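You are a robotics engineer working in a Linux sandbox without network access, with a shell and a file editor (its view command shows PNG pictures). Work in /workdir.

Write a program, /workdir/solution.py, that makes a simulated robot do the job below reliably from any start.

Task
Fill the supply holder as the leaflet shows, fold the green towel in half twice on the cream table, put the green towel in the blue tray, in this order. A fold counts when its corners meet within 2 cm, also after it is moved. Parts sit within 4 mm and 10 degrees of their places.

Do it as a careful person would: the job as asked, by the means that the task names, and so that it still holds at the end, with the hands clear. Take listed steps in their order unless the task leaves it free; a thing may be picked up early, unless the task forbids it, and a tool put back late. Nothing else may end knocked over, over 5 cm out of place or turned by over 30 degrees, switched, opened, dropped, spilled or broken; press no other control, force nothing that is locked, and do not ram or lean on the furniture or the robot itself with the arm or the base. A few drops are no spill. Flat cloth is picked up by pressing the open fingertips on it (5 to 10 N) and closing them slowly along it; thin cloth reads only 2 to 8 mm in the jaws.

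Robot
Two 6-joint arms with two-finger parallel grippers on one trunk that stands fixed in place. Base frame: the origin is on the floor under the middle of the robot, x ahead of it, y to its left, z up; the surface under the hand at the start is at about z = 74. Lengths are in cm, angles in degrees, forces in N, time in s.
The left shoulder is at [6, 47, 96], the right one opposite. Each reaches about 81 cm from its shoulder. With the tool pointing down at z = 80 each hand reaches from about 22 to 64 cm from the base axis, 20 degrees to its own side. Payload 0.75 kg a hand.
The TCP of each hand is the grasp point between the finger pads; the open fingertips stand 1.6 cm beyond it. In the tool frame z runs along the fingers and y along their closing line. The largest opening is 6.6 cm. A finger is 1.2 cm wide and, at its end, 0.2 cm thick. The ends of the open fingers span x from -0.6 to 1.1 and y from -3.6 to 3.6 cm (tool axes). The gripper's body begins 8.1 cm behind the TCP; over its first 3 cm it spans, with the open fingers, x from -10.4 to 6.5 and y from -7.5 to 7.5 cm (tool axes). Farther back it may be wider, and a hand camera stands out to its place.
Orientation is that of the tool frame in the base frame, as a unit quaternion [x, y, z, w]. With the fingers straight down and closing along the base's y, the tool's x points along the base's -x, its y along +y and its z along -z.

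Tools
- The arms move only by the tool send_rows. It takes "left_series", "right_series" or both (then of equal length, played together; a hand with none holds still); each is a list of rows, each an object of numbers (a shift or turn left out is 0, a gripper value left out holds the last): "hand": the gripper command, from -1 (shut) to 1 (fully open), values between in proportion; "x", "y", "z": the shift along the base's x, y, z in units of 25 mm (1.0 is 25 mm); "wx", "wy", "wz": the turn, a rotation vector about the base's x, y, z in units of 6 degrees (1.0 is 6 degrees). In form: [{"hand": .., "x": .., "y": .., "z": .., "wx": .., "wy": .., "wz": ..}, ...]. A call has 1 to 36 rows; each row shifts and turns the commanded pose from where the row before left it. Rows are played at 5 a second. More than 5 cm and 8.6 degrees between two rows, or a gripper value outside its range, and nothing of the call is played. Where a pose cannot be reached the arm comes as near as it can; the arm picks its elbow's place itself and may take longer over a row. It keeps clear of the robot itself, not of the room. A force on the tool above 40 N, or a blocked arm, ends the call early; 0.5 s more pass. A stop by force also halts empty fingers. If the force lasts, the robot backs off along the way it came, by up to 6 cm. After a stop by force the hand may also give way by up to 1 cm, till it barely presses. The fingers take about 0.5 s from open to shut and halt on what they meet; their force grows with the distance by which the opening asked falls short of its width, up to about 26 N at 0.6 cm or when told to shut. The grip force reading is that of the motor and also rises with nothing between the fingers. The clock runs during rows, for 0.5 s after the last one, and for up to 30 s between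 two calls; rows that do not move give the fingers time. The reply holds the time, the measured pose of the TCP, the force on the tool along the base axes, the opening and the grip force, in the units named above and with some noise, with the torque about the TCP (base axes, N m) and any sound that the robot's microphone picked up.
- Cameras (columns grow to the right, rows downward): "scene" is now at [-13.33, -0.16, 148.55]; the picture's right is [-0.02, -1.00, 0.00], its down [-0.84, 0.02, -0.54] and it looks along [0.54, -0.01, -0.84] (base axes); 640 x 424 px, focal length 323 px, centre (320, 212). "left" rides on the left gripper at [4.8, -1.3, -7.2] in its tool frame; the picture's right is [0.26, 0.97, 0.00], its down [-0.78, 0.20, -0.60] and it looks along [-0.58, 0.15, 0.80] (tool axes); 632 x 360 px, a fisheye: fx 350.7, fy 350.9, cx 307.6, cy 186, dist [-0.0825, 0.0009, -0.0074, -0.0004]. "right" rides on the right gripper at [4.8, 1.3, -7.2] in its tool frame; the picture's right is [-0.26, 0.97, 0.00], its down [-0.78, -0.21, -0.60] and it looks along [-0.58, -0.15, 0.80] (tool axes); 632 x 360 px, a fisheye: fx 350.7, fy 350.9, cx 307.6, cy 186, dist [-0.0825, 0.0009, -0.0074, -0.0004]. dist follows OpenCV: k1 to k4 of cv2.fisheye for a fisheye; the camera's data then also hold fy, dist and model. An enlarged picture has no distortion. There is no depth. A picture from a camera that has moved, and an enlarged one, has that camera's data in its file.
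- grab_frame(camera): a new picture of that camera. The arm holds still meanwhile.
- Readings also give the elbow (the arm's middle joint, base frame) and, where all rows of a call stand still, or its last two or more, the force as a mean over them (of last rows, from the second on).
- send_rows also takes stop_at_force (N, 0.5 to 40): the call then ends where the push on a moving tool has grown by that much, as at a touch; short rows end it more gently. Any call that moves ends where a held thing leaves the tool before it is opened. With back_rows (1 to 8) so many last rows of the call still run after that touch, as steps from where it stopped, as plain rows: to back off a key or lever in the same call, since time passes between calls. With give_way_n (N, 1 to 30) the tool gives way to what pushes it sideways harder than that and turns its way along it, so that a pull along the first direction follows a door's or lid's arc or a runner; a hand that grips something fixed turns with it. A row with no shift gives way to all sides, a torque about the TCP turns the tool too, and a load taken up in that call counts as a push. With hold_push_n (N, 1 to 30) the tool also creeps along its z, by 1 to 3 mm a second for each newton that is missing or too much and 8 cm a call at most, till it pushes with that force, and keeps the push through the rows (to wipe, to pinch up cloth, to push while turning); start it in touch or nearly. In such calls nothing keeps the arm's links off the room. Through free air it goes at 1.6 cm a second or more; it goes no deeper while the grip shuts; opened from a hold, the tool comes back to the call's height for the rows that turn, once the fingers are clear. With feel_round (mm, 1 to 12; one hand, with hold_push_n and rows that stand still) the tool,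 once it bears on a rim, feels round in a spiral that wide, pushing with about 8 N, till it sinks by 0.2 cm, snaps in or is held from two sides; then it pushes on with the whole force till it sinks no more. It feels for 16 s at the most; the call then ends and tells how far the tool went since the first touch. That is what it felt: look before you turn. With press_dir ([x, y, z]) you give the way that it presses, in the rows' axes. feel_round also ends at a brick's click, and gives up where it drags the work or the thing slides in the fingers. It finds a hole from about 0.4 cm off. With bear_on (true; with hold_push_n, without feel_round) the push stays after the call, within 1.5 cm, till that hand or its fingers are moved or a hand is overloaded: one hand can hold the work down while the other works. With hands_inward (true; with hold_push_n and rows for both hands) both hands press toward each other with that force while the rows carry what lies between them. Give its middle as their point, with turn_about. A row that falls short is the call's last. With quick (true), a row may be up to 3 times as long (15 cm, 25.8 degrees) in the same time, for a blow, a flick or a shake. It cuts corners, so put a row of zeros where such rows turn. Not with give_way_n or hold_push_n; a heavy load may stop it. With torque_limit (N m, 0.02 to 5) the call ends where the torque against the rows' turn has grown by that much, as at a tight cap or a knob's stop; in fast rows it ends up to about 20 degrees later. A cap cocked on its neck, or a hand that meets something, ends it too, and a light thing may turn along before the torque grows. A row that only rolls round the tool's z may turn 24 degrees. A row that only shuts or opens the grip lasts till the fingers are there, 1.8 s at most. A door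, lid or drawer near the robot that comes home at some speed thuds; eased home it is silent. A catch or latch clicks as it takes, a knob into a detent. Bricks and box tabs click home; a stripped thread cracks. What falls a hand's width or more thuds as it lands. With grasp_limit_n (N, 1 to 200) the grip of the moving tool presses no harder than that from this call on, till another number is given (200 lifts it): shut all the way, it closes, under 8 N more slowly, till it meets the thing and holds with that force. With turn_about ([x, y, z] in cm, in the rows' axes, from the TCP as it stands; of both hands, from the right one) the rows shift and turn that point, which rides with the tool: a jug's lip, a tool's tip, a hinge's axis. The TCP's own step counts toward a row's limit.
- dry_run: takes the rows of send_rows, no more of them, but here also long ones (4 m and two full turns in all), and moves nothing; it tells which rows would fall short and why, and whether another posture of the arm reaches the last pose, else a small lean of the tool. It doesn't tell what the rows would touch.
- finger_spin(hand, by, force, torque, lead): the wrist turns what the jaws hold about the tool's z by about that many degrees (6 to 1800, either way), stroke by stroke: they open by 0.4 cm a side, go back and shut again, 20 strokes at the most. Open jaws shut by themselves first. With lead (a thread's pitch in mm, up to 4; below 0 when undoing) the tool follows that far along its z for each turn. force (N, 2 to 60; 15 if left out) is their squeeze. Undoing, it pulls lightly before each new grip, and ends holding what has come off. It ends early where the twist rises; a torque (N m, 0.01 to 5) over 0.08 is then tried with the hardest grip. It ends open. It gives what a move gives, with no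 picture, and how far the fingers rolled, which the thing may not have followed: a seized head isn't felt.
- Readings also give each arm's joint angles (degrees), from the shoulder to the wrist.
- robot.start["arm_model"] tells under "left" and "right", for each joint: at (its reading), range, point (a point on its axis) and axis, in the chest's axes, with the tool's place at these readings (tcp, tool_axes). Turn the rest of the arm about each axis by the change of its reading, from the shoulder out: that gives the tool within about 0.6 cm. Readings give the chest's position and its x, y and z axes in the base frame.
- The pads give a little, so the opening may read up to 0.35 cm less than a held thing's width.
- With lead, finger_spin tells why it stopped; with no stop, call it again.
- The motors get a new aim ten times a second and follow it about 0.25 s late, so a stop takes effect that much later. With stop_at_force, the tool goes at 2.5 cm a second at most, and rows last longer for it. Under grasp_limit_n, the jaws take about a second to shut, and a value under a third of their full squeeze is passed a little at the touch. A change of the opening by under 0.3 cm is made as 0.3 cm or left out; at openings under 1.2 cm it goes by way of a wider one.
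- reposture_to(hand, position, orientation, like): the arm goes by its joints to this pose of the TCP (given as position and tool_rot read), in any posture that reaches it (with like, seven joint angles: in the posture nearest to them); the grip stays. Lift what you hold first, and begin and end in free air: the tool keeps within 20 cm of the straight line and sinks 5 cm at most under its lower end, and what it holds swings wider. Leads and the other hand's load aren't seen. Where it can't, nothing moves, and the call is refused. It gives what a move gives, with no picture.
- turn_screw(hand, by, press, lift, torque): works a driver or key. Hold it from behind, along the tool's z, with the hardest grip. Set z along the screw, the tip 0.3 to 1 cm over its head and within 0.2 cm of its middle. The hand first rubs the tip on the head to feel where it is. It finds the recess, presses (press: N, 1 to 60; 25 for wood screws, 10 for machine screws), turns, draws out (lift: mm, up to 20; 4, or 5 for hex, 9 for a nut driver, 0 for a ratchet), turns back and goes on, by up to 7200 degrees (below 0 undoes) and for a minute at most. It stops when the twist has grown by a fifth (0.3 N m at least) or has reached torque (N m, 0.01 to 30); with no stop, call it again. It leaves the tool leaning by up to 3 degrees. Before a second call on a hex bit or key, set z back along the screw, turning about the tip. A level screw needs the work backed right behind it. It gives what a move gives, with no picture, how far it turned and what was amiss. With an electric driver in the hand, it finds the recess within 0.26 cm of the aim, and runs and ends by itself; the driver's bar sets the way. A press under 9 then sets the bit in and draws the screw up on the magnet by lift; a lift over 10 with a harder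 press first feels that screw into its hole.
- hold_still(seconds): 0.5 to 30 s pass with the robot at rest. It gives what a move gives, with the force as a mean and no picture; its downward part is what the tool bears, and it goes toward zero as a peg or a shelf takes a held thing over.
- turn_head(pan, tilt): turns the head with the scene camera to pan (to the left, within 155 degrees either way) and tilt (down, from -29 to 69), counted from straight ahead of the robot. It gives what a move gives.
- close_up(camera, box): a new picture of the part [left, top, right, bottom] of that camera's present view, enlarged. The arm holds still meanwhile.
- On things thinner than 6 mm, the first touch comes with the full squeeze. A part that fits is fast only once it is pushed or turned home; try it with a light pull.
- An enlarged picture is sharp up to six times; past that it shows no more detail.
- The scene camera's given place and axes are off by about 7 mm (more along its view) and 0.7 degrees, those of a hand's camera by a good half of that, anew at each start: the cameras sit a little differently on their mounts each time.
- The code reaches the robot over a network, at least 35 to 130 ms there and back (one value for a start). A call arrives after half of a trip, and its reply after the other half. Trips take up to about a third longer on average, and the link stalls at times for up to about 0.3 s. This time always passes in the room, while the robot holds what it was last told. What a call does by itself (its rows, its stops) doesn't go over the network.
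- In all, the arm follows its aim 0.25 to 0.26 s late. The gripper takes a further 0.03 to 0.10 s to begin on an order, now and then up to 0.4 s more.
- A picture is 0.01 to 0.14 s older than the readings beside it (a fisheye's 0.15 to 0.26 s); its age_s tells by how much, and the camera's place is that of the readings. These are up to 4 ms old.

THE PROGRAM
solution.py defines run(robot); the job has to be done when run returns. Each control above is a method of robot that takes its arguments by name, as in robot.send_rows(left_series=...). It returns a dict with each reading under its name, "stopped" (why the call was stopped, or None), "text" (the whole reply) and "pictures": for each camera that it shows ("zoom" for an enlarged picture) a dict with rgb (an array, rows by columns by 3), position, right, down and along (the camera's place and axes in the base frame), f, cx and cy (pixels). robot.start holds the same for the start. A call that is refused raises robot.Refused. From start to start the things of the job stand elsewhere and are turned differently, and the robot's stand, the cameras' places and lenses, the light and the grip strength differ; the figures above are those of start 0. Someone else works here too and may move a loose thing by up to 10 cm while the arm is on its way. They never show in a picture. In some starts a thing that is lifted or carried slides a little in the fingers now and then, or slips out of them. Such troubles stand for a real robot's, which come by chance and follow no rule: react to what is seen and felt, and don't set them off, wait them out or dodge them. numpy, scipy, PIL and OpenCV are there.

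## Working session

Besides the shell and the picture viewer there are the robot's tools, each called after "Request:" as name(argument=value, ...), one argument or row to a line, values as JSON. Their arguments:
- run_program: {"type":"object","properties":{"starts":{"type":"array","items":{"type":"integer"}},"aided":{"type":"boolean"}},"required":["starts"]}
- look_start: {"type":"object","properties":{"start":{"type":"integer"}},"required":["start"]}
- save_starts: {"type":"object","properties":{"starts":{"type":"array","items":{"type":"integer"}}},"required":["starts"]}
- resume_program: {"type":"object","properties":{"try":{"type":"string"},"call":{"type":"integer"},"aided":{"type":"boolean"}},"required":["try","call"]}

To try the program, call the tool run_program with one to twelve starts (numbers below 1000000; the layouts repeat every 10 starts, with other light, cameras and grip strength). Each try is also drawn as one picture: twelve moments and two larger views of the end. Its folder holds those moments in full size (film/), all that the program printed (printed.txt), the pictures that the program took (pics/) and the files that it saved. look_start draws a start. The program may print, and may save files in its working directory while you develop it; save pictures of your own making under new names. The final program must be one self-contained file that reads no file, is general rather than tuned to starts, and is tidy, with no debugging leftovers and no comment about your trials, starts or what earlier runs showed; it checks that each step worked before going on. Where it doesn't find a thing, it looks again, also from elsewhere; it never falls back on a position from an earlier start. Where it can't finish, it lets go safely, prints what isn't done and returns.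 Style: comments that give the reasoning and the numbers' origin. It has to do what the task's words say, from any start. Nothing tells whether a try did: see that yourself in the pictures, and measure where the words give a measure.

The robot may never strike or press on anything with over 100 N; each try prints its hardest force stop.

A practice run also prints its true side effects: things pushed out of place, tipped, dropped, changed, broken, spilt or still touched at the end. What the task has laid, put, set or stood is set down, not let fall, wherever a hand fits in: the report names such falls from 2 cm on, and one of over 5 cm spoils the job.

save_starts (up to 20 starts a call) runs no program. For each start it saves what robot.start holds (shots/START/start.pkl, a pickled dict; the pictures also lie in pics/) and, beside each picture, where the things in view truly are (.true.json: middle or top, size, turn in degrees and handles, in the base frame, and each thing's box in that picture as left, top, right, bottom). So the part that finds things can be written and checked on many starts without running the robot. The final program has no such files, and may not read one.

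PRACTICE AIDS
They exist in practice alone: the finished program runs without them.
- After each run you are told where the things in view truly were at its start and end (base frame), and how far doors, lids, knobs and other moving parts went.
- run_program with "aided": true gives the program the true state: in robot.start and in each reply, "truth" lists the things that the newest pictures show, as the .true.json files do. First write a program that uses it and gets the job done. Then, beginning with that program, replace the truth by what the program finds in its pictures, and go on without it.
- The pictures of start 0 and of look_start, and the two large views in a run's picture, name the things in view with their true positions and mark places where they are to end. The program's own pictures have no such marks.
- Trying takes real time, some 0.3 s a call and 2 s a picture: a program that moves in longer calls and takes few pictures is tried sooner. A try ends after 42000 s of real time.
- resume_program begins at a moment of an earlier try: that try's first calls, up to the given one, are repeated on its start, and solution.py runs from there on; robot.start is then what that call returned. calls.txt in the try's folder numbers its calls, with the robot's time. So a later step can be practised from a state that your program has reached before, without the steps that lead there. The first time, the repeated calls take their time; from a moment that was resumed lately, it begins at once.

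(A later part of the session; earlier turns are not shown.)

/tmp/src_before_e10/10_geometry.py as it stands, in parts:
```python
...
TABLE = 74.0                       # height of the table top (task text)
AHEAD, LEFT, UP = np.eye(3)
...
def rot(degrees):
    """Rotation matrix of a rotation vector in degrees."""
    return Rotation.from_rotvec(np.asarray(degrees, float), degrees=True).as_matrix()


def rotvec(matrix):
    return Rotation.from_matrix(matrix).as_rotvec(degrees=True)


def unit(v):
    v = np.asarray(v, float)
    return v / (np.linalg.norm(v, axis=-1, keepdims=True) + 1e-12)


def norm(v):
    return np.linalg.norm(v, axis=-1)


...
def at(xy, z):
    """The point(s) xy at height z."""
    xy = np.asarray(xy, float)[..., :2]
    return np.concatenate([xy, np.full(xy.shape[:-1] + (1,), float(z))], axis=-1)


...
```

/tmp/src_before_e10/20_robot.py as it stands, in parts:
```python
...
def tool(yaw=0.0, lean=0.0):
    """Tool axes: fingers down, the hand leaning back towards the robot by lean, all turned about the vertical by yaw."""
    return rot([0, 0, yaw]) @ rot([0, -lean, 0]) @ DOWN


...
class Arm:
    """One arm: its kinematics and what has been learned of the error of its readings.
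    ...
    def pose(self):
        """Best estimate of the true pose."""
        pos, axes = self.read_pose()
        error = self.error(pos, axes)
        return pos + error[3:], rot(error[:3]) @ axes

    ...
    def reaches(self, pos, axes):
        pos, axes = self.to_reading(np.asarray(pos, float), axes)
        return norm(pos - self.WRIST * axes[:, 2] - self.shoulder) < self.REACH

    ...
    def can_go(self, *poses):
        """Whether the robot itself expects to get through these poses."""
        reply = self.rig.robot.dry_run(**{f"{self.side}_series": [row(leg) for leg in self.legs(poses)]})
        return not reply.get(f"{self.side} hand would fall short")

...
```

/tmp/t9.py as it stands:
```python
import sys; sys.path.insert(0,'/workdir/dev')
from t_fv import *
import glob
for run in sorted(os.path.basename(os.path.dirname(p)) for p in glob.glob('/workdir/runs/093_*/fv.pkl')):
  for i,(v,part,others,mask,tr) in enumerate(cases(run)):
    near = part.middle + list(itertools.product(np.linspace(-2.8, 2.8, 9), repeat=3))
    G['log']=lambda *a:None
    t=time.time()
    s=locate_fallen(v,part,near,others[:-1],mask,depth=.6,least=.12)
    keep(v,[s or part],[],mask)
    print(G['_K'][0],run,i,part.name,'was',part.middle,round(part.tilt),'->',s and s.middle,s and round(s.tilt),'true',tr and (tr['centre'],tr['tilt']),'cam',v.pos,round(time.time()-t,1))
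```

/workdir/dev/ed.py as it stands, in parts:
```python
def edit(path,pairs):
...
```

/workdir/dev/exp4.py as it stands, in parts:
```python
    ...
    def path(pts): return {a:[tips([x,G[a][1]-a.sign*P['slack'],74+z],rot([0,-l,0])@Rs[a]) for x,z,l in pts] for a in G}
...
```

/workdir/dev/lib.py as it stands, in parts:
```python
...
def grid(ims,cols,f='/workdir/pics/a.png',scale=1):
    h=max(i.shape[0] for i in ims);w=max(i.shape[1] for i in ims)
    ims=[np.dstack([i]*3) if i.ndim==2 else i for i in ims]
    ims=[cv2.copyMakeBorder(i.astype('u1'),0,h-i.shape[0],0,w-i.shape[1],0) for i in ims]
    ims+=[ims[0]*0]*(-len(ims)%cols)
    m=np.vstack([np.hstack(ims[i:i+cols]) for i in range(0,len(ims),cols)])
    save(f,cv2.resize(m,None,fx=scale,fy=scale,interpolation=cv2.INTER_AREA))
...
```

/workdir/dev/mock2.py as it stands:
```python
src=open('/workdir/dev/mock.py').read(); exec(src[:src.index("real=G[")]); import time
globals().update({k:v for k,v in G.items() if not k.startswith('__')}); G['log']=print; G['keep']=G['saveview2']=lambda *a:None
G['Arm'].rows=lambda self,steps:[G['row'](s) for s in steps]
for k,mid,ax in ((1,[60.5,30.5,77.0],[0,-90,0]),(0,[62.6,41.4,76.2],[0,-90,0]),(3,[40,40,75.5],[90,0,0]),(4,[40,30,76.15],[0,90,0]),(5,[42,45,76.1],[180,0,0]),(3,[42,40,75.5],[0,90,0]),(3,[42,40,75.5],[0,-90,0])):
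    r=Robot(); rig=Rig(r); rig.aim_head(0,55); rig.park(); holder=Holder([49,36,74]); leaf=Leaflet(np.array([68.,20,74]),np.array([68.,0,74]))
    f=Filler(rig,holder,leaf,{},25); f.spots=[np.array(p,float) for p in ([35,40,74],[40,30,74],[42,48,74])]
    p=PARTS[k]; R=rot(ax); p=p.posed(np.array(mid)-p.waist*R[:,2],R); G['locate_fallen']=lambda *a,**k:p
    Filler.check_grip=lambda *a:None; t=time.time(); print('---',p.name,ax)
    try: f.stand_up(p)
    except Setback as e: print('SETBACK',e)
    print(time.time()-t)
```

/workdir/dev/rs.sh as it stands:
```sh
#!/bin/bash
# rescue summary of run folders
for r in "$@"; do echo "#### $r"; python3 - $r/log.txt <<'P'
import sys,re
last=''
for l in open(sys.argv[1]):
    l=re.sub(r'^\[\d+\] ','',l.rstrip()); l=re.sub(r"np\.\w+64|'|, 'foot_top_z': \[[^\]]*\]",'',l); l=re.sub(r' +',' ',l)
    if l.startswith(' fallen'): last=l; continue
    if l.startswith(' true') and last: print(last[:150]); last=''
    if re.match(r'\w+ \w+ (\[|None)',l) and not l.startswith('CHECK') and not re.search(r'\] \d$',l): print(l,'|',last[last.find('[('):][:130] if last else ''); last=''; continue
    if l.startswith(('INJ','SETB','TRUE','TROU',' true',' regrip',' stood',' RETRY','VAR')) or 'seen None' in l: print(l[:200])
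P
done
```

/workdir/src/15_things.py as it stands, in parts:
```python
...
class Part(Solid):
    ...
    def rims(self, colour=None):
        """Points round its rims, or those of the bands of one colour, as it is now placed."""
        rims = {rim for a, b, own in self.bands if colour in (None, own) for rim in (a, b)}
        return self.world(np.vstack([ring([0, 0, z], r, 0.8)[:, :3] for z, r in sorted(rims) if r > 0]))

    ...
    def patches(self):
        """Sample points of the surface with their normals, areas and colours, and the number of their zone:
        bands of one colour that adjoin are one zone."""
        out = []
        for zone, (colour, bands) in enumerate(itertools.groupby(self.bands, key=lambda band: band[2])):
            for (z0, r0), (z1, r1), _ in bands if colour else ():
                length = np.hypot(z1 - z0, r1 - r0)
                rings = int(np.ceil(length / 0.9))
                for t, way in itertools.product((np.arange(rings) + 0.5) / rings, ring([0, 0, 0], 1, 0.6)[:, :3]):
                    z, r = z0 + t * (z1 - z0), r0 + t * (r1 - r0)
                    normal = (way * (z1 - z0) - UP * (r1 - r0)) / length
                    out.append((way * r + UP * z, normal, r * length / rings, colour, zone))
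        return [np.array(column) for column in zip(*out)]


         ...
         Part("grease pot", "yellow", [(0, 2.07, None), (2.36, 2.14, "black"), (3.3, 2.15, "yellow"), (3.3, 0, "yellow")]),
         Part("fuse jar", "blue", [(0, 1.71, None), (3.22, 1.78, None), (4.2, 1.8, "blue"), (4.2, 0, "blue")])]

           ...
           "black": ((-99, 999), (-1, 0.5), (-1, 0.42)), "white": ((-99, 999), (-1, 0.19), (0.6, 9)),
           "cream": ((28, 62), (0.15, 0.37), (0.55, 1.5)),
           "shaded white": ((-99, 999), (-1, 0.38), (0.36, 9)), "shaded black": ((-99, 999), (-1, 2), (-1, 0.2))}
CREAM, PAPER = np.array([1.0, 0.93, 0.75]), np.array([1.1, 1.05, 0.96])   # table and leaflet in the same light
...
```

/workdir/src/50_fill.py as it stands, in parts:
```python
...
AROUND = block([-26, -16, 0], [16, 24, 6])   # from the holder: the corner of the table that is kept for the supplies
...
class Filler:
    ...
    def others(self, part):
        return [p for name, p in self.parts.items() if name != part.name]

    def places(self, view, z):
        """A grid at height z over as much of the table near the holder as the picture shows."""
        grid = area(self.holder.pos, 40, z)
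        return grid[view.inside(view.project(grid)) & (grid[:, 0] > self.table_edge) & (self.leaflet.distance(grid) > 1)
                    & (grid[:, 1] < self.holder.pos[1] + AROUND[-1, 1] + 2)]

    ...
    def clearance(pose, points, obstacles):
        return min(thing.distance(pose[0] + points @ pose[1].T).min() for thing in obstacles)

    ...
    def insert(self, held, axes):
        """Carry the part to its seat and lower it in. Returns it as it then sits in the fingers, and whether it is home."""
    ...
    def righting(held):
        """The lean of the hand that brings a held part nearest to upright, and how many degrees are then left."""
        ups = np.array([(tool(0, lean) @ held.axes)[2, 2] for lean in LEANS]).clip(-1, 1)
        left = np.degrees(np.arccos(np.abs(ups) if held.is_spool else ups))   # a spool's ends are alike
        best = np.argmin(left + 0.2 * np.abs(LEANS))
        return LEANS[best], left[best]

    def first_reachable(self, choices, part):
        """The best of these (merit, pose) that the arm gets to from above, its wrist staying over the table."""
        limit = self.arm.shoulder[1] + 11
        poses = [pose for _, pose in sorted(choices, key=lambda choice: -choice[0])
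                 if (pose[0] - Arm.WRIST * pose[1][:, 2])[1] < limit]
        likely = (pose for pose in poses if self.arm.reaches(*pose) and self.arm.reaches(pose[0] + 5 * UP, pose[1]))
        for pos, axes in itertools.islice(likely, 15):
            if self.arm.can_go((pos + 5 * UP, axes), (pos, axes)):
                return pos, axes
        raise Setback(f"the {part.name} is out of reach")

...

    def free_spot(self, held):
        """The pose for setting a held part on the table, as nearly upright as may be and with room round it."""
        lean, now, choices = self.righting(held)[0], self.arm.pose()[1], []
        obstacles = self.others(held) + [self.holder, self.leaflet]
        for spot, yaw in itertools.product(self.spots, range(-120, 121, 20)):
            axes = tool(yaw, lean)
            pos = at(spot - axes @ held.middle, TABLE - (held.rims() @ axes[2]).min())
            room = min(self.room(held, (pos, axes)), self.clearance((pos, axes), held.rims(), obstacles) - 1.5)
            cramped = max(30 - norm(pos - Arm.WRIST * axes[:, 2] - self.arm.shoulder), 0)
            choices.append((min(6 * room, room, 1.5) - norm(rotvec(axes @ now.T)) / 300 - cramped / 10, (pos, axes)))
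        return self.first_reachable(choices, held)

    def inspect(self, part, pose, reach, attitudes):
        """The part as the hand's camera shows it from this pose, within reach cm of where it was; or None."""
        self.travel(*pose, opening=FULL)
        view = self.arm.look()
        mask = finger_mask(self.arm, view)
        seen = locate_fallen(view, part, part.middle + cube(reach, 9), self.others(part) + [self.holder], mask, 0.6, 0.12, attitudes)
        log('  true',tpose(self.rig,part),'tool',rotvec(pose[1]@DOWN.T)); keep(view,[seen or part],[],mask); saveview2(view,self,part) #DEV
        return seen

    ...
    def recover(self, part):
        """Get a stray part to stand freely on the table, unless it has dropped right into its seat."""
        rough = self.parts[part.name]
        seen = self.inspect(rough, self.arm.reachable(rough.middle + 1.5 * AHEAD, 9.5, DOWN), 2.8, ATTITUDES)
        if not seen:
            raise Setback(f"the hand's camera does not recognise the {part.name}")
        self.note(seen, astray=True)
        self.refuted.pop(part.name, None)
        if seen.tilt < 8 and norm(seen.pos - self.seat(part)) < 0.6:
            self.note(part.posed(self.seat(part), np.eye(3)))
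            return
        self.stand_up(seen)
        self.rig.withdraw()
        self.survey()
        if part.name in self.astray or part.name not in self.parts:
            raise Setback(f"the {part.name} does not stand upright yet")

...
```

View /tmp/m1.jpg

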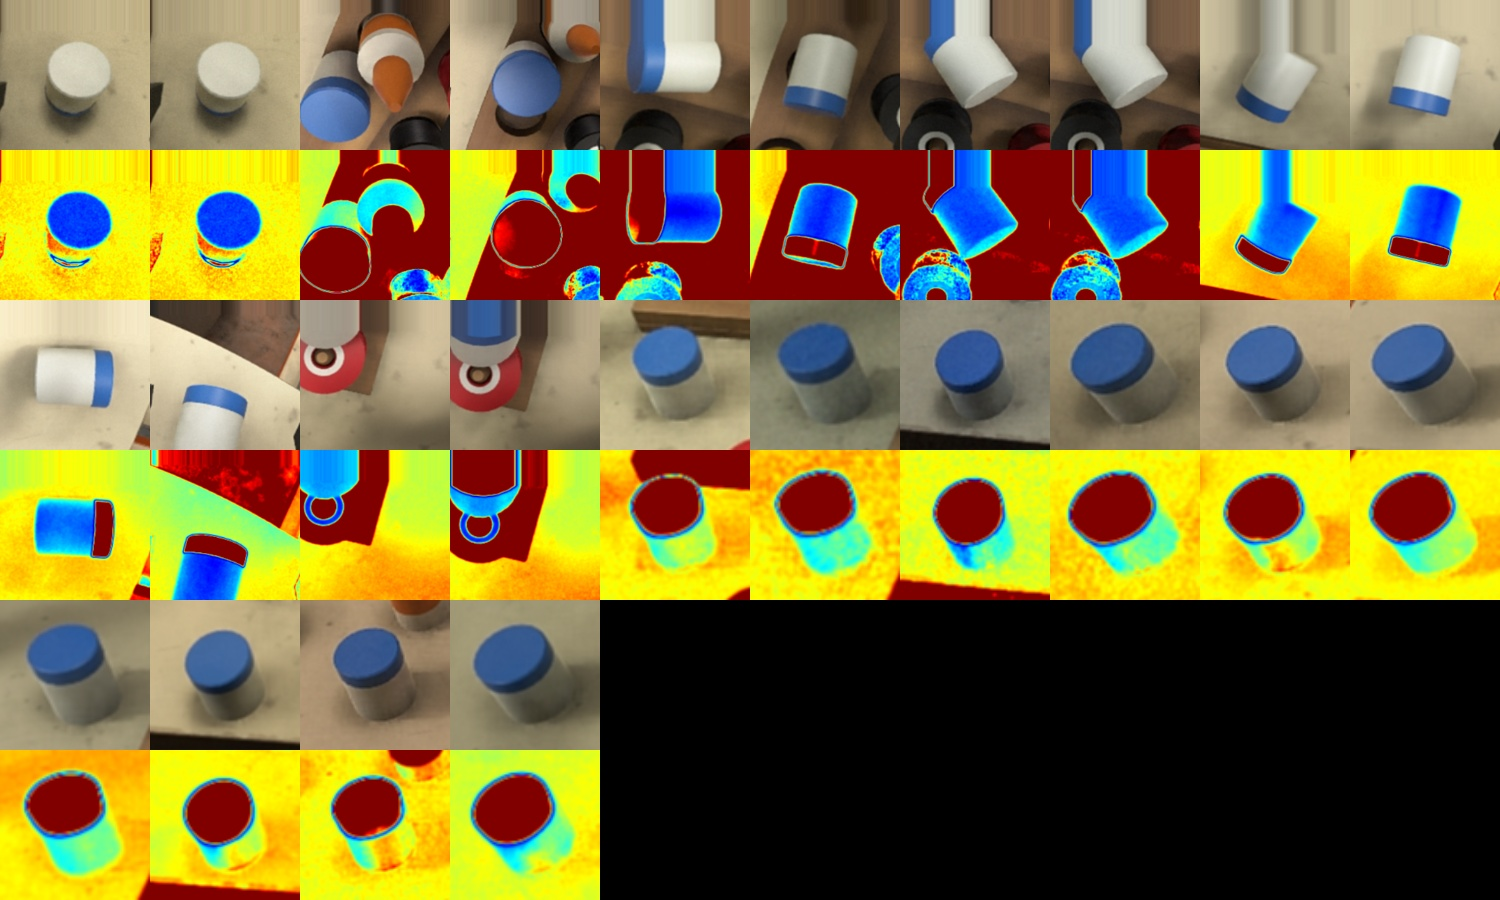

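```bash
cd /workdir && cat > /tmp/e13.py <<'E'
import sys; sys.path.insert(0,'/workdir/dev')
from ed import edit
edit('/workdir/src/15_things.py',[
('''        bands of one colour that adjoin are one zone."""''','''        bands of one colour that adjoin are one zone. Grey takes on the table's tint unless it faces upward."""'''),
('''                    out.append((way * r + UP * z, normal, r * length / rings, colour, zone))
''','''                    if colour != "grey" or self.axes[2] @ normal > 0.5:
                        out.append((way * r + UP * z, normal, r * length / rings, colour, zone))
'''),
('(3.22, 1.78, None)','(3.22, 1.78, "grey")'),
('''           "cream": ((28, 62), (0.15, 0.37), (0.55, 1.5)),
''','''           "grey": ((-99, 999), (-1, 0.17), (0.35, 9)), "cream": ((28, 62), (0.15, 0.37), (0.55, 1.5)),
'''),
])
edit('/workdir/src/50_fill.py',[
('''& (grid[:, 1] < self.holder.pos[1] + AROUND[-1, 1] + 2)]''','''& (grid[:, 1] < self.holder.pos[1] + AROUND[-1, 1] - 1.5)]'''),
('rough.middle + 1.5 * AHEAD','rough.middle - 2.5 * AHEAD'),
('''        likely = (pose for pose in poses if self.arm.reaches(*pose) and self.arm.reaches(pose[0] + 5 * UP, pose[1]))
        for pos, axes in itertools.islice(likely, 15):
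            if self.arm.can_go((pos + 5 * UP, axes), (pos, axes)):
                return pos, axes
''','''        refused = []
        for pos, axes in poses:
            alike = any(norm(pos - p) < 8 and norm(rotvec(axes @ a.T)) < 12 for p, a in refused)
            if len(refused) < 40 and not alike and self.arm.reaches(pos, axes) and self.arm.reaches(pos + 5 * UP, axes):
                if self.arm.can_go((pos + 5 * UP, axes), (pos, axes)):
                    return pos, axes
                refused.append((pos, axes))
'''),
(('    def free_spot(','    def inspect('),'''    def free_spot(self, held):
        """The pose for setting a held part on the table, with room round it: as nearly upright as may be, or else
        laid with its top pointing away from the arm, from where it is best righted."""
        (lean, left), now, choices = self.righting(held), self.arm.pose()[1], []
        obstacles = self.others(held) + [self.holder, self.leaflet]
        for spot, yaw in itertools.product(self.spots, range(-120, 121, 20)):
            laid = rot([0, 0, yaw]) @ now
            away = (laid @ held.axes)[:, 2] @ unit(at(spot - self.arm.shoulder, 0))
            for axes, merit in ((tool(yaw, lean), 3 if left < 28 else 0), (laid, 1.5 * (abs(away) if held.is_spool else away))):
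                pos = at(spot - axes @ held.middle, TABLE - (held.rims() @ axes[2]).min())
                room = min(self.room(held, (pos, axes)), self.clearance((pos, axes), held.rims(), obstacles) - 1.5)
                cramped = max(30 - norm(pos - Arm.WRIST * axes[:, 2] - self.arm.shoulder), 0)
                merit += min(6 * room, room, 1.5) - norm(rotvec(axes @ now.T)) / 300 - cramped / 10
                choices.append((merit, (pos, axes)))
        return self.first_reachable(choices, held)

'''),
])
E
python3 /tmp/e13.py && ./build.sh dev/exp58.py && python3 dev/mock2.py | grep "\-\-\-\|stood\|regrip\|SETB" | cut -c1-150; sed -i 's#runs/093_\*#runs/09[34]_*#' /tmp/t9.py; sed 's/    near = /    if "jar" not in part.name: continue\n    near = /' /tmp/t9.py > /tmp/t9j.py; python3 /tmp/t9j.py | cut -c1-150; for r in 406 414 415 417 418; do echo $r; grep "regrip\|stood\|SETB" runs/094_start$r/log.txt | sed 's/np.\(int\|float\)64//g' | cut -c1-120; done
```

```text
--- black spool [0, -90, 0]
  regrip 0.6 4.4 [0. 0. 0.] tool [  0. -50.   0.] (np.int64(-35), np.float64(4.999999999999919))
  stood [0.  0.  0.8] [42.5  48.   76.19] [ 0. 35.  0.]
--- red spool [0, -90, 0]
  regrip 0.6 4.4 [0. 0. 0.] tool [  0. -25.   0.] (np.int64(-35), np.float64(29.99999999999998))
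  stood [0.  0.  0.8] [39.82 30.06 76.85] [ -4.36 -24.74 -19.68]
--- glue bottle [90, 0, 0]
  regrip 0.6 3.0 [0. 0. 0.] tool [ 31.3   31.3  -85.99] (np.int64(50), np.float64(0.0))
  stood [0.  0.  0.8] [35.08 40.45 77.44] [-43.31 -36.34 -92.88]
--- grease pot [0, 90, 0]
  regrip 0.6 4.3 [0. 0. 0.] tool [ 0. 30.  0.] (np.int64(50), np.float64(9.999999999999902))
  stood [ 0.  -0.   0.8] [39.57 29.84 76.53] [  8.72 -49.48  18.71]
--- fuse jar [180, 0, 0]
  regrip 0.6 3.6 [0. 0. 0.] tool [-6.98 39.59 19.18] (np.int64(50), np.float64(90.00000000000001))
  stood [0.  0.  0.8] [42.51 48.19 76.56] [-6.98 39.59 19.18]
--- glue bottle [0, 90, 0]
  regrip 0.6 3.0 [0. 0. 0.] tool [ 0. 20.  0.] (np.int64(50), np.float64(19.999999999999975))
  stood [0.  0.  0.8] [39.57 29.84 77.76] [  8.72 -49.48  18.71]
--- glue bottle [0, -90, 0]
  regrip 0.6 3.0 [0. 0. 0.] tool [  0. -55.   0.] (np.int64(-35), np.float64(0.0))
  stood [0.  0.  0.8] [35.5 40.  77.4] [ 0. 35.  0.]
1 093_start402 2 fuse jar was [48.84 43.59 76.53] 177 -> None None true ([48.5, 42.4, 76.1], 180) cam [50.66 48.97 89.66] 2.1
2 093_start402 3 fuse jar was [48.84 43.59 76.54] 177 -> None None true ([48.5, 42.4, 76.1], 180) cam [50.3  48.89 89.58] 1.9
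3 093_start402 4 fuse jar was [48.84 43.59 76.54] 177 -> None None true ([48.5, 42.4, 76.1], 180) cam [50.61 48.76 89.55] 2.0
4 093_start402 5 fuse jar was [48.84 43.59 76.54] 177 -> None None true ([48.5, 42.4, 76.1], 180) cam [50.53 48.75 89.6 ] 2.0
5 093_start402 6 fuse jar was [48.84 43.59 76.54] 177 -> None None true ([48.5, 42.4, 76.1], 180) cam [50.52 48.82 89.43] 1.9
6 093_start410 4 fuse jar was [51.75 42.04 76.6 ] 1 -> [50.12 40.99 78.08] 3 true ([50.7, 39.7, 78.1], 0) cam [48.8  48.88 89.08] 2.3
7 093_start410 5 fuse jar was [50.11 40.92 78.03] 1 -> [50.3  40.88 78.03] 11 true ([50.7, 39.7, 78.1], 0) cam [48.05 45.07 91.93] 2.9
8 094_start403 4 fuse jar was [54.32 35.86 76.31] 67 -> [53.47 35.45 76.92] 67 true ([52.2, 35.9, 77.2], 67) cam [50.87 35.05 92.2 ] 1.8
9 094_start403 5 fuse jar was [53.47 35.45 76.92] 67 -> [53.25 35.31 77.1 ] 67 true ([52.2, 35.9, 77.2], 67) cam [52.08 37.71 92.56] 2.3
10 094_start404 2 fuse jar was [53.95 38.66 76.33] 118 -> [53.01 38.11 77.27] 117 true ([52.6, 36.7, 77.3], 117) cam [50.48 37.41 91.83] 1.4
11 094_start404 3 fuse jar was [53.95 38.65 76.33] 118 -> [53.1  38.1  76.91] 121 true ([52.6, 36.7, 77.3], 117) cam [50.74 37.39 91.97] 1.4
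12 094_start404 4 fuse jar was [53.92 38.63 76.36] 117 -> [52.79 37.94 77.73] 92 true ([52.6, 36.7, 77.3], 117) cam [50.53 37.49 91.89] 1.4
13 094_start404 5 fuse jar was [53.93 38.63 76.35] 117 -> [52.97 38.02 77.39] 94 true ([52.6, 36.7, 77.3], 117) cam [50.58 37.41 92.15] 1.4
14 094_start404 6 fuse jar was [53.93 38.63 76.35] 117 -> [52.96 37.69 75.43] 89 true ([52.6, 36.7, 77.3], 117) cam [50.86 37.57 91.96] 1.4
15 094_start411 4 fuse jar was [42.82 38.6  76.29] 91 -> [43.14 38.8  75.84] 93 true ([43.4, 39.1, 75.8], 89) cam [39.81 37.62 91.73] 1.7
16 094_start411 5 fuse jar was [43.15 38.8  75.84] 92 -> [43.2  38.86 75.66] 89 true ([43.4, 39.1, 75.8], 89) cam [44.38 36.04 89.87] 2.0
17 094_start412 4 fuse jar was [42.46 55.98 75.94] 88 -> [42.64 55.89 75.6 ] 91 true ([43.1, 55.7, 75.8], 89) cam [38.67 54.3  92.68] 1.8
18 094_start412 5 fuse jar was [41.93 59.23 75.68] 96 -> [42.59 55.87 75.51] 89 true ([43.1, 55.7, 75.8], 89) cam [42.02 54.09 89.79] 1.9
19 094_start412 6 fuse jar was [53.26 61.17 76.61] 90 -> [56.63 64.49 75.32] 4 true ([44.0, 36.5, 76.1], 180) cam [49.49 59.75 92.44] 1.6
20 094_start412 7 fuse jar was [54.04 61.43 76.67] 90 -> None None true ([44.0, 36.5, 76.1], 180) cam [46.02 60.48 89.31] 1.7
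21 094_start412 8 fuse jar was [53.26 61.17 76.61] 90 -> None None true ([44.0, 36.5, 76.1], 180) cam [49.87 59.61 92.59] 1.7
22 094_start412 9 fuse jar was [54.69 61.78 75.06] 90 -> None None true ([44.0, 36.5, 76.1], 180) cam [49.43 61.31 93.44] 1.6
23 094_start412 10 fuse jar was [53.25 61.16 76.6 ] 90 -> [56.67 64.5  76.38] 3 true ([44.0, 36.5, 76.1], 180) cam [49.3  59.33 92.27] 1.8
24 094_start412 11 fuse jar was [54.82 62.09 75.97] 90 -> [55.5  65.17 75.91] 2 true ([44.0, 36.5, 76.1], 180) cam [47.9  62.96 91.82] 2.0
25 094_start412 12 fuse jar was [53.28 61.19 76.62] 90 -> None None true ([44.0, 36.5, 76.1], 180) cam [49.9  59.59 92.44] 2.0
26 094_start412 13 fuse jar was [54.67 61.72 74.83] 90 -> None None true ([44.0, 36.5, 76.1], 180) cam [49.38 61.41 93.25] 1.9
27 094_start414 4 fuse jar was [60.43 47.71 76.5 ] 52 -> None None true ([55.1, 43.1, 79.7], 30) cam [56.45 46.75 91.96] 1.8
28 094_start414 5 fuse jar was [59.6  47.13 75.98] 7 -> None None true ([55.1, 43.1, 79.7], 30) cam [55.85 46.34 91.93] 1.5
29 094_start414 6 fuse jar was [58.9  44.39 78.24] 92 -> [56.72 44.46 79.86] 30 true ([55.1, 43.1, 79.7], 30) cam [46.87 43.28 86.78] 3.0
30 094_start414 7 fuse jar was [60.59 47.12 76.52] 52 -> None None true ([55.1, 42.8, 79.6], 29) cam [56.87 46.09 92.15] 2.0
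31 094_start414 8 fuse jar was [59.08 46.09 76.64] 9 -> [57.17 44.43 76.74] 2 true ([55.1, 42.8, 79.6], 29) cam [55.32 44.87 92.14] 1.9
32 094_start414 9 fuse jar was [57.59 44.42 77.32] 19 -> [56.74 44.15 79.63] 31 true ([55.1, 42.8, 79.6], 29) cam [49.26 43.22 89.74] 2.8
406
[135] SETBACK the black spool is not in the fingers
[204]   regrip 4.19 4.4 [-0.15 -0.18 -0.19] tool [-17.29  37.43  47.54] ((50), (1.3988156401941547))
[214]   stood [0.25 0.06 1.8 ] [39.74 31.32 75.91] [ 26.12 -45.23  56.  ]
[236] SETBACK the black spool does not stand upright yet
[283]   regrip 4.19 4.4 [-0.03  0.07 -0.11] tool [  41.62   23.99 -114.37] ((50), (3.0924755577484744))
[292]   stood [-0.12 -0.08  0.22] [39.42 41.95 76.06] [ -51.78  -29.89 -111.03]
[415] SETBACK the glue bottle is not in the fingers
[459]   regrip 2.86 3.0 [0.11 0.06 0.04] tool [ -0.04   0.01 -19.38] ((-35), (58.535592502328036))
[465]   stood [-0.04 -0.09  0.06] [32.27 34.9  77.96] [  6.11  34.64 -19.37]
[490] SETBACK the glue bottle does not stand upright yet
[529]   regrip 2.86 3.0 [-0.78  0.32  0.56] tool [  0.66 -49.1  -23.3 ] ((-35), (7.813122295667542))
[539]   stood [ 0.23 -0.2   0.22] [33.79 38.56 78.56] [  6.11  34.64 -19.37]
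[642] SETBACK the fuse jar is not in the fingers
414
[129] SETBACK the black spool is not in the fingers
[249] SETBACK the glue bottle is not in the fingers
[287]   regrip 2.85 3.0 [ 0.14  0.05 -0.07] tool [ -3.17  -9.65 -35.01] ((50), (51.27997469827109))
[294]   stood [0.16 0.05 0.22] [44.59 43.59 77.36] [-26.12 -45.23 -56.  ]
[312] SETBACK the glue bottle does not stand upright yet
[357]   regrip 2.85 3.0 [ 0.03 -0.01 -0.04] tool [ 15.42  27.28 -57.47] ((50), (11.07095923520969))
[366]   stood [ 0.21 -0.03  0.05] [45.31 31.59 77.74] [-26.12 -45.23 -56.  ]
[464] SETBACK the fuse jar is not in the fingers
[483] SETBACK the hand's camera does not recognise the fuse jar
[512]   regrip 4.29 3.6 [ 0.04  0.08 -0.08] tool [  0.14 -40.     0.44] ((-35), (17.290515887285924))
[518] SETBACK the fuse jar is out of reach
[535] SETBACK the hand's camera does not recognise the fuse jar
[566]   regrip 3.5 3.6 [0.05 0.02 0.02] tool [ -0.8  -15.    -0.16] ((-5), (1.4559723239034805))
[575]   stood [-0.1  -0.18  0.14] [36.23 28.81 76.83] [0. 5. 0.]
415
[140] SETBACK the black spool is not in the fingers
[269] SETBACK the glue bottle is not in the fingers
[300]   regrip 2.85 3.0 [-0.08  0.13 -0.09] tool [ 14.08  27.78 -53.18] ((50), (8.472522119053549))
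[310]   stood [0.03 0.13 0.24] [42.46 29.87 78.04] [ 17.43 -47.9   37.39]
[356] SETBACK the glue bottle is not in the fingers
[387] SETBACK the glue bottle is out of reach
[416] SETBACK the glue bottle is out of reach
[461]   regrip 2.92 3.0 [ 0.15  0.06 -0.05] tool [ 0.36 -9.99  4.92] ((-35), (45.786719027019586))
[469]   stood [ 0.28 -0.02  0.07] [37.25 29.28 78.11] [ 0. 35.  0.]
[546] SETBACK the grease pot is not in the fingers
417
[146] SETBACK the black spool is not in the fingers
[281] SETBACK the glue bottle is not in the fingers
[313]   regrip 2.85 3.0 [-0.03 -0.14 -0.12] tool [-4.27  9.38 48.55] ((-35), (64.15888144837423))
[320]   stood [ 0.5  -0.05  0.01] [45.64 48.68 77.06] [-12.21  33.55  38.73]
[341] SETBACK the glue bottle does not stand upright yet
[383]   regrip 2.85 3.0 [ 0.02 -0.01 -0.06] tool [  7.2  -19.12  40.71] ((-35), (34.156962924907624))
[391]   stood [-0.05  0.02 -0.11] [46.18 30.92 77.81] [-12.21  33.55  38.73]
[408] SETBACK the glue bottle does not stand upright yet
[450]   regrip 2.85 3.0 [ 0.17 -0.03  0.07] tool [ 17.96 -47.77  38.49] ((-35), (4.546135134399999))
[460]   stood [-0.18 -0.07 -0.07] [46.28 31.   77.46] [-12.21  33.55  38.73]
[560] SETBACK the fuse jar is not in the fingers
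418
[104] SETBACK the red spool is not in the fingers
[243] SETBACK the glue bottle is not in the fingers
[278]   regrip 2.85 3.0 [ 0.14 -0.16 -0.02] tool [ -3.44 -19.8  -19.5 ] ((-35), (35.105842814024626))
[284]   stood [-0.14  0.07  0.27] [37.37 41.79 77.7 ] [  6.11  34.64 -19.37]
[304] SETBACK the glue bottle does not stand upright yet
[346]   regrip 2.85 3.0 [ 0.26 -0.07 -0.01] tool [ -4.82 -19.61 -27.39] ((-35), (34.78407826861027))
[352] SETBACK the glue bottle is out of reach
[387]   regrip 2.85 3.0 [ 0.08 -0.03 -0.14] tool [ -4.88 -19.6  -27.73] ((-35), (34.524111925419774))
[394] SETBACK the glue bottle is out of reach
[433]   regrip 2.85 3.0 [ 0.27 -0.06  0.03] tool [ -4.9  -19.6  -27.87] ((-35), (34.49366711391834))
[437] SETBACK the glue bottle is out of reach
[475]   regrip 0.0 3.0 [-0.03 -0.5   0.08] tool [ -4.84 -19.61 -27.58] ((-35), (34.36538087453283))
[475] SETBACK the glue bottle is not in the fingersgrep: warning: stray \ before -
grep: warning: stray \ before -
```

Request:
run_program(
  starts=[404,412,418,415,417,419],
  aided=true,
)

```text
start 404: the program ran to its end; ended at 441 s after 287 calls; force stops 0; side effects: none; picture: runs/095_start404/film.png
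truly, at the start (base frame, cm): green wire spool middle [44.1, 29.9, 75.5], turned 84.0 degrees; red wire spool middle [34.8, 27.6, 75.5], turned 148.0 degrees; black wire spool middle [34.0, 43.8, 75.5], turned 72.0 degrees; glue bottle middle [42.9, 53.7, 77.9], turned -149.0 degrees; blue fuse jar middle [55.1, 51.4, 76.1], turned 86.0 degrees; yellow grease pot middle [30.4, 36.1, 75.6], turned 148.0 degrees; green towel middle [47.6, -1.1, 74.1], its own corners [[31.8, 18.6, 74.1], [34.8, -21.4, 74.1], [62.5, -20.3, 74.1], [59.5, 19.7, 74.1]], 100% lying open; cream table top [60.0, 1.5, 74.0], turned -90.0 degrees; towel tray top [45.0, -33.0, 74.4], turned -90.0 degrees; blue tray middle [45.0, -33.0, 75.7], turned -90.0 degrees
truly, at the end (base frame, cm): green wire spool middle [58.2, 28.8, 76.3], turned 71.0 degrees; red wire spool middle [58.3, 43.2, 76.3], turned 147.0 degrees; black wire spool middle [58.3, 36.0, 76.3], turned 73.0 degrees; glue bottle middle [52.0, 43.2, 78.7], turned -130.0 degrees; blue fuse jar middle [51.9, 36.0, 76.9], turned 100.0 degrees; yellow grease pot middle [52.0, 28.8, 76.4], turned 146.0 degrees; green towel middle [47.6, -1.1, 74.1], its own corners [[31.8, 18.6, 74.1], [34.8, -21.4, 74.1], [62.5, -20.3, 74.1], [59.5, 19.7, 74.1]], 100% lying open; cream table top [60.0, 1.5, 74.0], turned -90.0 degrees; towel tray top [45.0, -33.0, 74.4], turned -90.0 degrees; blue tray middle [45.0, -33.0, 75.7], turned -90.0 degrees
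Setback: the green spool is not in the fingers.
Setback: the green spool is not in the fingers.
Setback: the glue bottle is not in the fingers.
Setback: the glue bottle is not in the fingers.
Setback: the fuse jar is not in the fingers.
Stopped: fill only. Not done: fold the towel once; fold it again; put it in the tray.

start 412: the program ran to its end; ended at 458 s after 304 calls; force stops 0; side effects: none; picture: runs/095_start412/film.png
truly, at the start (base frame, cm): green wire spool middle [55.9, 51.4, 75.5], turned 69.0 degrees; red wire spool middle [49.5, 28.3, 75.5], turned -66.0 degrees; black wire spool middle [38.4, 42.5, 75.5], turned -151.0 degrees; glue bottle middle [38.4, 33.8, 77.9], turned 65.0 degrees; blue fuse jar middle [33.7, 53.8, 76.1], turned 80.0 degrees; yellow grease pot middle [43.2, 53.1, 75.6], turned -28.0 degrees; green towel middle [51.9, 0.5, 74.1], its own corners [[34.6, 18.9, 74.1], [40.8, -20.8, 74.1], [68.3, -17.5, 74.1], [62.1, 22.1, 74.1]], 100% lying open; cream table top [65.0, 1.5, 74.0], turned -90.0 degrees; towel tray top [50.0, -33.0, 74.4], turned -90.0 degrees; blue tray middle [50.0, -33.0, 75.7], turned -90.0 degrees
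truly, at the end (base frame, cm): green wire spool middle [63.3, 28.8, 76.3], turned 101.0 degrees; red wire spool middle [63.3, 43.2, 76.3], turned -67.0 degrees; black wire spool middle [63.3, 36.0, 76.3], turned -151.0 degrees; glue bottle middle [57.1, 43.2, 78.7], turned 101.0 degrees; blue fuse jar middle [56.9, 36.0, 76.9], turned 55.0 degrees; yellow grease pot middle [56.8, 28.8, 76.4], turned -28.0 degrees; green towel middle [51.9, 0.5, 74.1], its own corners [[34.6, 18.9, 74.1], [40.8, -20.8, 74.1], [68.3, -17.5, 74.1], [62.1, 22.1, 74.1]], 100% lying open; cream table top [65.0, 1.5, 74.0], turned -90.0 degrees; towel tray top [50.0, -33.0, 74.4], turned -90.0 degrees
Setback: the green spool is not in the fingers.
Setback: the green spool is no longer where it was.
Setback: the glue bottle is not in the fingers.
Setback: the fuse jar is not in the fingers.
Stopped: fill only. Not done: fold the towel once; fold it again; put it in the tray.

start 418: the program ran to its end; ended at 482 s after 326 calls; force stops 0; side effects: none; picture: runs/095_start418/film.png
truly, at the start (base frame, cm): green wire spool middle [39.6, 51.2, 75.5], turned 84.0 degrees; red wire spool middle [38.2, 42.1, 75.5], turned 133.0 degrees; black wire spool middle [41.4, 32.9, 75.5], turned 86.0 degrees; glue bottle middle [31.3, 30.3, 77.9], turned 83.0 degrees; blue fuse jar middle [29.2, 47.0, 76.1], turned -40.0 degrees; yellow grease pot middle [50.5, 53.5, 75.6], turned 106.0 degrees; green towel middle [48.8, 1.0, 74.1], its own corners [[30.9, 18.9, 74.1], [38.4, -20.6, 74.1], [65.8, -16.5, 74.1], [58.3, 22.9, 74.1]], 100% lying open; cream table top [60.0, 1.5, 74.0], turned -90.0 degrees; towel tray top [45.0, -33.0, 74.4], turned -90.0 degrees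; blue tray middle [45.0, -33.0, 75.7], turned -90.0 degrees
truly, at the end (base frame, cm): green wire spool middle [58.1, 28.8, 76.3], turned 104.0 degrees; red wire spool middle [58.3, 43.2, 76.3], turned 134.0 degrees; black wire spool middle [58.2, 35.9, 76.3], turned 78.0 degrees; glue bottle middle [52.0, 43.2, 78.7], turned 49.0 degrees; blue fuse jar middle [51.9, 36.0, 76.9], turned -34.0 degrees; yellow grease pot middle [51.9, 28.8, 76.4], turned 83.0 degrees; green towel middle [48.8, 1.0, 74.1], its own corners [[30.9, 18.9, 74.1], [38.4, -20.6, 74.1], [65.8, -16.5, 74.1], [58.3, 22.9, 74.1]], 100% lying open; cream table top [60.0, 1.5, 74.0], turned -90.0 degrees; towel tray top [45.0, -33.0, 74.4], turned -90.0 degrees; blue tray middle [45.0, -33.0, 75.7], turned -90.0 degrees
Setback: the black spool is not in the fingers.
Setback: the green spool is not in the fingers.
Setback: the grease pot is not in the fingers.
Setback: the fuse jar is not in the fingers.
Stopped: fill only. Not done: fold the towel once; fold it again; put it in the tray.

start 415: the program ran to its end; ended at 416 s after 277 calls; force stops 0; side effects: none; picture: runs/095_start415/film.png
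truly, at the start (base frame, cm): green wire spool middle [48.8, 53.8, 75.5], turned -96.0 degrees; red wire spool middle [43.5, 30.4, 75.5], turned 112.0 degrees; black wire spool middle [36.6, 29.2, 75.5], turned -179.0 degrees; glue bottle middle [39.0, 47.2, 77.9], turned -130.0 degrees; blue fuse jar middle [27.7, 30.0, 76.1], turned -71.0 degrees; yellow grease pot middle [38.1, 39.0, 75.6], turned 31.0 degrees; green towel middle [50.7, 0.0, 74.1], its own corners [[35.8, 20.4, 74.1], [37.0, -19.7, 74.1], [64.7, -19.9, 74.1], [63.5, 20.2, 74.1]], 100% lying open; cream table top [60.0, 1.5, 74.0], turned -90.0 degrees; towel tray top [45.0, -33.0, 74.4], turned -90.0 degrees; blue tray middle [45.0, -33.0, 75.7], turned -90.0 degrees
truly, at the end (base frame, cm): green wire spool middle [58.3, 28.8, 76.3], turned -98.0 degrees; red wire spool middle [58.2, 43.3, 76.3], turned 117.0 degrees; black wire spool middle [58.3, 35.9, 76.3], turned -161.0 degrees; glue bottle middle [52.0, 43.2, 78.7], turned -130.0 degrees; blue fuse jar middle [52.0, 35.9, 76.9], turned -88.0 degrees; yellow grease pot middle [52.0, 28.8, 77.0], turned 60.0 degrees; green towel middle [50.7, 0.0, 74.1], its own corners [[35.8, 20.4, 74.1], [37.0, -19.7, 74.1], [64.7, -19.9, 74.1], [63.5, 20.2, 74.1]], 100% lying open; cream table top [60.0, 1.5, 74.0], turned -90.0 degrees; towel tray top [45.0, -33.0, 74.4], turned -90.0 degrees; blue tray middle [45.0, -33.0, 75.7], turned -90.0 degrees
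Setback: the black spool is not in the fingers.
Setback: the grease pot is not in the fingers.
Setback: the fuse jar is not in the fingers.
Stopped: fill only. Not done: fold the towel once; fold it again; put it in the tray.

start 417: the program ran to its end; ended at 356 s after 248 calls; force stops 0; side effects: none; picture: runs/095_start417/film.png
truly, at the start (base frame, cm): green wire spool middle [46.6, 47.4, 75.5], turned 171.0 degrees; red wire spool middle [42.5, 29.0, 75.5], turned -100.0 degrees; black wire spool middle [51.5, 30.7, 75.5], turned -166.0 degrees; glue bottle middle [49.1, 37.0, 77.9], turned -175.0 degrees; blue fuse jar middle [42.7, 37.4, 76.1], turned 32.0 degrees; yellow grease pot middle [62.8, 51.9, 75.6], turned 32.0 degrees; green towel middle [52.9, -1.1, 74.1], its own corners [[37.3, 18.7, 74.1], [40.0, -21.3, 74.1], [67.6, -20.5, 74.1], [65.0, 19.5, 74.1]], 100% lying open; cream table top [70.0, 1.5, 74.0], turned -90.0 degrees; towel tray top [55.0, -33.0, 74.4], turned -90.0 degrees
truly, at the end (base frame, cm): green wire spool middle [68.3, 28.8, 76.3], turned 170.0 degrees; red wire spool middle [68.3, 43.2, 76.3], turned -103.0 degrees; black wire spool middle [68.3, 36.0, 76.3], turned 177.0 degrees; glue bottle middle [62.0, 43.1, 78.7], turned -74.0 degrees; blue fuse jar middle [61.9, 35.9, 76.9], turned 31.0 degrees; yellow grease pot middle [62.0, 28.8, 76.4], turned 32.0 degrees; green towel middle [52.9, -1.1, 74.1], its own corners [[37.3, 18.7, 74.1], [40.0, -21.3, 74.1], [67.6, -20.5, 74.1], [65.0, 19.5, 74.1]], 100% lying open; cream table top [70.0, 1.5, 74.0], turned -90.0 degrees; towel tray top [55.0, -33.0, 74.4], turned -90.0 degrees
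Setback: the black spool is not in the fingers.
Setback: the glue bottle is not in the fingers.
Setback: the fuse jar is not in the fingers.
Stopped: fill only. Not done: fold the towel once; fold it again; put it in the tray.

start 419: the program ran to its end; ended at 433 s after 291 calls; force stops 0; side effects: none; picture: runs/095_start419/film.png
truly, at the start (base frame, cm): green wire spool middle [34.6, 45.2, 75.5], turned -155.0 degrees; red wire spool middle [45.6, 41.2, 75.5], turned 103.0 degrees; black wire spool middle [43.0, 30.3, 75.5], turned 171.0 degrees; glue bottle middle [30.0, 38.4, 77.9], turned 22.0 degrees; blue fuse jar middle [39.7, 55.8, 76.1], turned 141.0 degrees; yellow grease pot middle [34.4, 28.7, 75.6], turned -28.0 degrees; green towel middle [44.9, -0.4, 74.1], its own corners [[27.9, 18.3, 74.1], [33.4, -21.4, 74.1], [60.9, -18.7, 74.1], [55.5, 21.0, 74.1]], 100% lying open; cream table top [60.0, 1.5, 74.0], turned -90.0 degrees; towel tray top [45.0, -33.0, 74.4], turned -90.0 degrees; blue tray middle [45.0, -33.0, 75.7], turned -90.0 degrees
truly, at the end (base frame, cm): 
Setback: the black spool is not in the fingers.
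Setback: the grease pot is not in the fingers.
Setback: the fuse jar is not in the fingers.
Stopped: fill only. Not done: fold the towel once; fold it again; put it in the tray.
```

```bash
cd /workdir && cp src/50_fill.py dev/fill_095.py; dev/rs.sh runs/095_start415 | cut -c1-220; grep "CHECK grease" runs/095_start415/log.txt;  grep -h "CHECK" runs/09[345]_*/log.txt | python3 -c "
import sys,re,numpy as np,collections
d=collections.defaultdict(list)
for l in sys.stdin:
    m=re.match(r'\[\d+\] CHECK (\w+ \w+) \[([^\]]*)\] \(array\(\[([^\]]*)\]\), (\d+)',l)
    if m: d[m[1]].append([*map(float,m[2].split()),float(m[3].split(',')[2]),int(m[4])%180])
    else: print(l.strip()[:150])
for k,v in d.items():
    v=np.array(v); ok=(abs(v[:,3])<.15); n=np.linalg.norm(v[:,:2],axis=1)
    print(k,len(v),'ok max',n[ok].max().round(2),'mean',v[ok,:2].mean(0).round(2),'sd',v[ok,:2].std(0).round(2),'bad',v[~ok].round(2).tolist())
" | sort | uniq -c | sort -rn | head -20
```

```text
#### runs/095_start415
VAR {black spool: np.str_(tilt), grease pot: np.str_(tilt), fuse jar: np.str_(tilt)}
TRUE [] set()
INJECT black spool tilt 0.9
SETBACK the black spool is not in the fingers
black spool None 12 | [(0.72), (0.71), (0.64)] [((0.5), [0.2, -0.0, 1.0]), ((0.34), [0.4, 0.0, 0.9]), ((0.22), [0.4, -0.9, -0.1])] [57.68 39.78 75.98]
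TRUE [(black, [56.9, 39.0, 76.9], 18)] {black spool}
 fallen black spool 707 [(0.79), (0.63), (0.62)] [((0.46), [0.3, -0.0, 1.0]), ((0.45), [0.3, -0.0, 1.0]), ((0.22), [0.9, 0.0, 0.5])] [56.71 39.27 76.8
 true {centre: [56.9, 39.0, 76.9], yaw: 166.0, tilt: 18} tool [0. 0. 0.]
 fallen black spool 729 [(0.81), (0.2)] [((0.25), [-0.3, -0.0, -1.0]), ((0.14), [0.2, -0.0, 1.0])] [56.82 38.8 77.37]
 true {centre: [56.9, 39.0, 76.9], yaw: 166.0, tilt: 18} tool [ 7. -64.46 5.48]
 regrip 4.25 4.4 [ 0.06 0.09 -0.13] tool [ 7. -64.46 5.48] ((50), (32.1552264519213))
 stood [0.01 0.05 0.37] [42.63 29.46 77.45] [ 26.12 -45.23 56. ]
 true {centre: [43.6, 30.6, 76.4], yaw: -142.0, tilt: 31}
TRUE [] set()
INJECT grease pot tilt 0.3
SETBACK the grease pot is not in the fingers
TRUE [] set()
INJECT fuse jar tilt 0.6
SETBACK the fuse jar is not in the fingers
fuse jar None 89 | [(0.81), (0.65), (0.62)] [((0.62), [-0.0, -1.0, 0.0]), ((0.61), [-0.0, -1.0, 0.0]), ((0.26), [0.1, -1.0, 0.1])] [41.57 26.31 75.96
TRUE [(greas, [52.0, 28.8, 77.0], 18), (fuse , [42.0, 26.3, 75.8], 89)] {grease pot, fuse jar}
 fallen fuse jar 488 [(0.53), (0.51), (0.46)] [((0.63), [-0.1, -1.0, 0.1]), ((0.38), [-0.1, -1.0, 0.0]), ((0.15), [0.1, -0.9, -0.3])] [41.76 26.2 75.9
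 true {centre: [42.0, 26.3, 75.8], yaw: -9.0, tilt: 89} tool [0. 0. 0.]
 fallen fuse jar 728 [(0.82)] [((0.48), [-0.1, -1.0, 0.0])] [41.56 26.06 75.48]
 true {centre: [42.0, 26.3, 75.8], yaw: -9.0, tilt: 89} tool [ 33.26 30. -90.57]
 regrip 3.33 3.6 [ 0. 0.26 -0. ] tool [ 33.26 30. -90.57] ((45), (0.9225120382876324))
 stood [-0.11 -0.11 0.18] [39.83 30.39 76.61] [-39.04 -32.76 -94.24]
 true {centre: [40.3, 30.3, 76.2], yaw: -89.0, tilt: 3}
grease pot None 7 | [(0.91), (0.75), (0.62)] [((0.34), [-0.1, -0.1, 1.0]), ((0.27), [0.3, -0.2, 0.9]), ((0.26), [0.5, -0.0, 0.9])] [52.95 29.34 76.01]
TRUE [(greas, [52.0, 28.8, 77.0], 18)] {grease pot}
grease pot None 18 | [(0.91), (0.75), (0.64)] [((0.37), [0.3, -0.1, 0.9]), ((0.35), [-0.1, -0.1, 1.0]), ((0.27), [0.5, -0.0, 0.9])] [52.29 29.24 76.59]
TRUE [(greas, [52.0, 28.8, 77.0], 18)] {grease pot}
 fallen grease pot 697 [(0.96), (0.83), (0.82)] [((0.44), [0.1, 0.0, 1.0]), ((0.42), [0.4, -0.0, 0.9]), ((0.32), [0.3, -0.1, 0.9])] [51.94 28.85 76.68
 true {centre: [52.0, 28.8, 77.0], yaw: 60.0, tilt: 18} tool [0. 0. 0.]
TROUBLE fill only
[388] CHECK grease pot None (array([52.  , 28.8 ,  0.55]), 18)
      1 red spool 158 ok max 0.17 mean [0.05 0.02] sd [0.06 0.05] bad []
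      1 green spool 120 ok max 0.23 mean [0.08 0.  ] sd [0.06 0.05] bad []
      1 grease pot 56 ok max 0.17 mean [-0. -0.] sd [0.06 0.06] bad []
      1 glue bottle 61 ok max 0.23 mean [0.08 0.06] sd [0.12 0.06] bad []
      1 fuse jar 16 ok max 0.21 mean [-0.01 -0.07] sd [0.07 0.05] bad []
      1 black spool 136 ok max 0.22 mean [ 0.07 -0.02] sd [0.06 0.05] bad []
      1 [524] CHECK red spool None (array([58.3, 43.2,  0. ]), 0)
      1 [502] CHECK red spool [ 0.   -0.01  0.  ] None
      1 [502] CHECK green spool [ 0.09 -0.03  0.  ] None
      1 [502] CHECK grease pot [-0.02  0.02 -0.  ] None
      1 [502] CHECK glue bottle [0.07 0.05 0.  ] None
      1 [502] CHECK fuse jar [-0.06 -0.01  0.  ] None
      1 [502] CHECK black spool [-0.09 -0.02  0.  ] None
      1 [491] CHECK red spool [ 0.07  0.01 -0.  ] None
      1 [491] CHECK green spool [-0.1  -0.04 -0.  ] None
      1 [491] CHECK grease pot [ 0.03 -0.06 -0.  ] None
      1 [491] CHECK glue bottle [ 0.21 -0.01  0.  ] None
      1 [491] CHECK fuse jar [ 0.03 -0.03 -0.  ] None
      1 [491] CHECK black spool [ 0.06  0.03 -0.  ] None
      1 [469] CHECK red spool [ 0.   -0.01  0.  ] None
```

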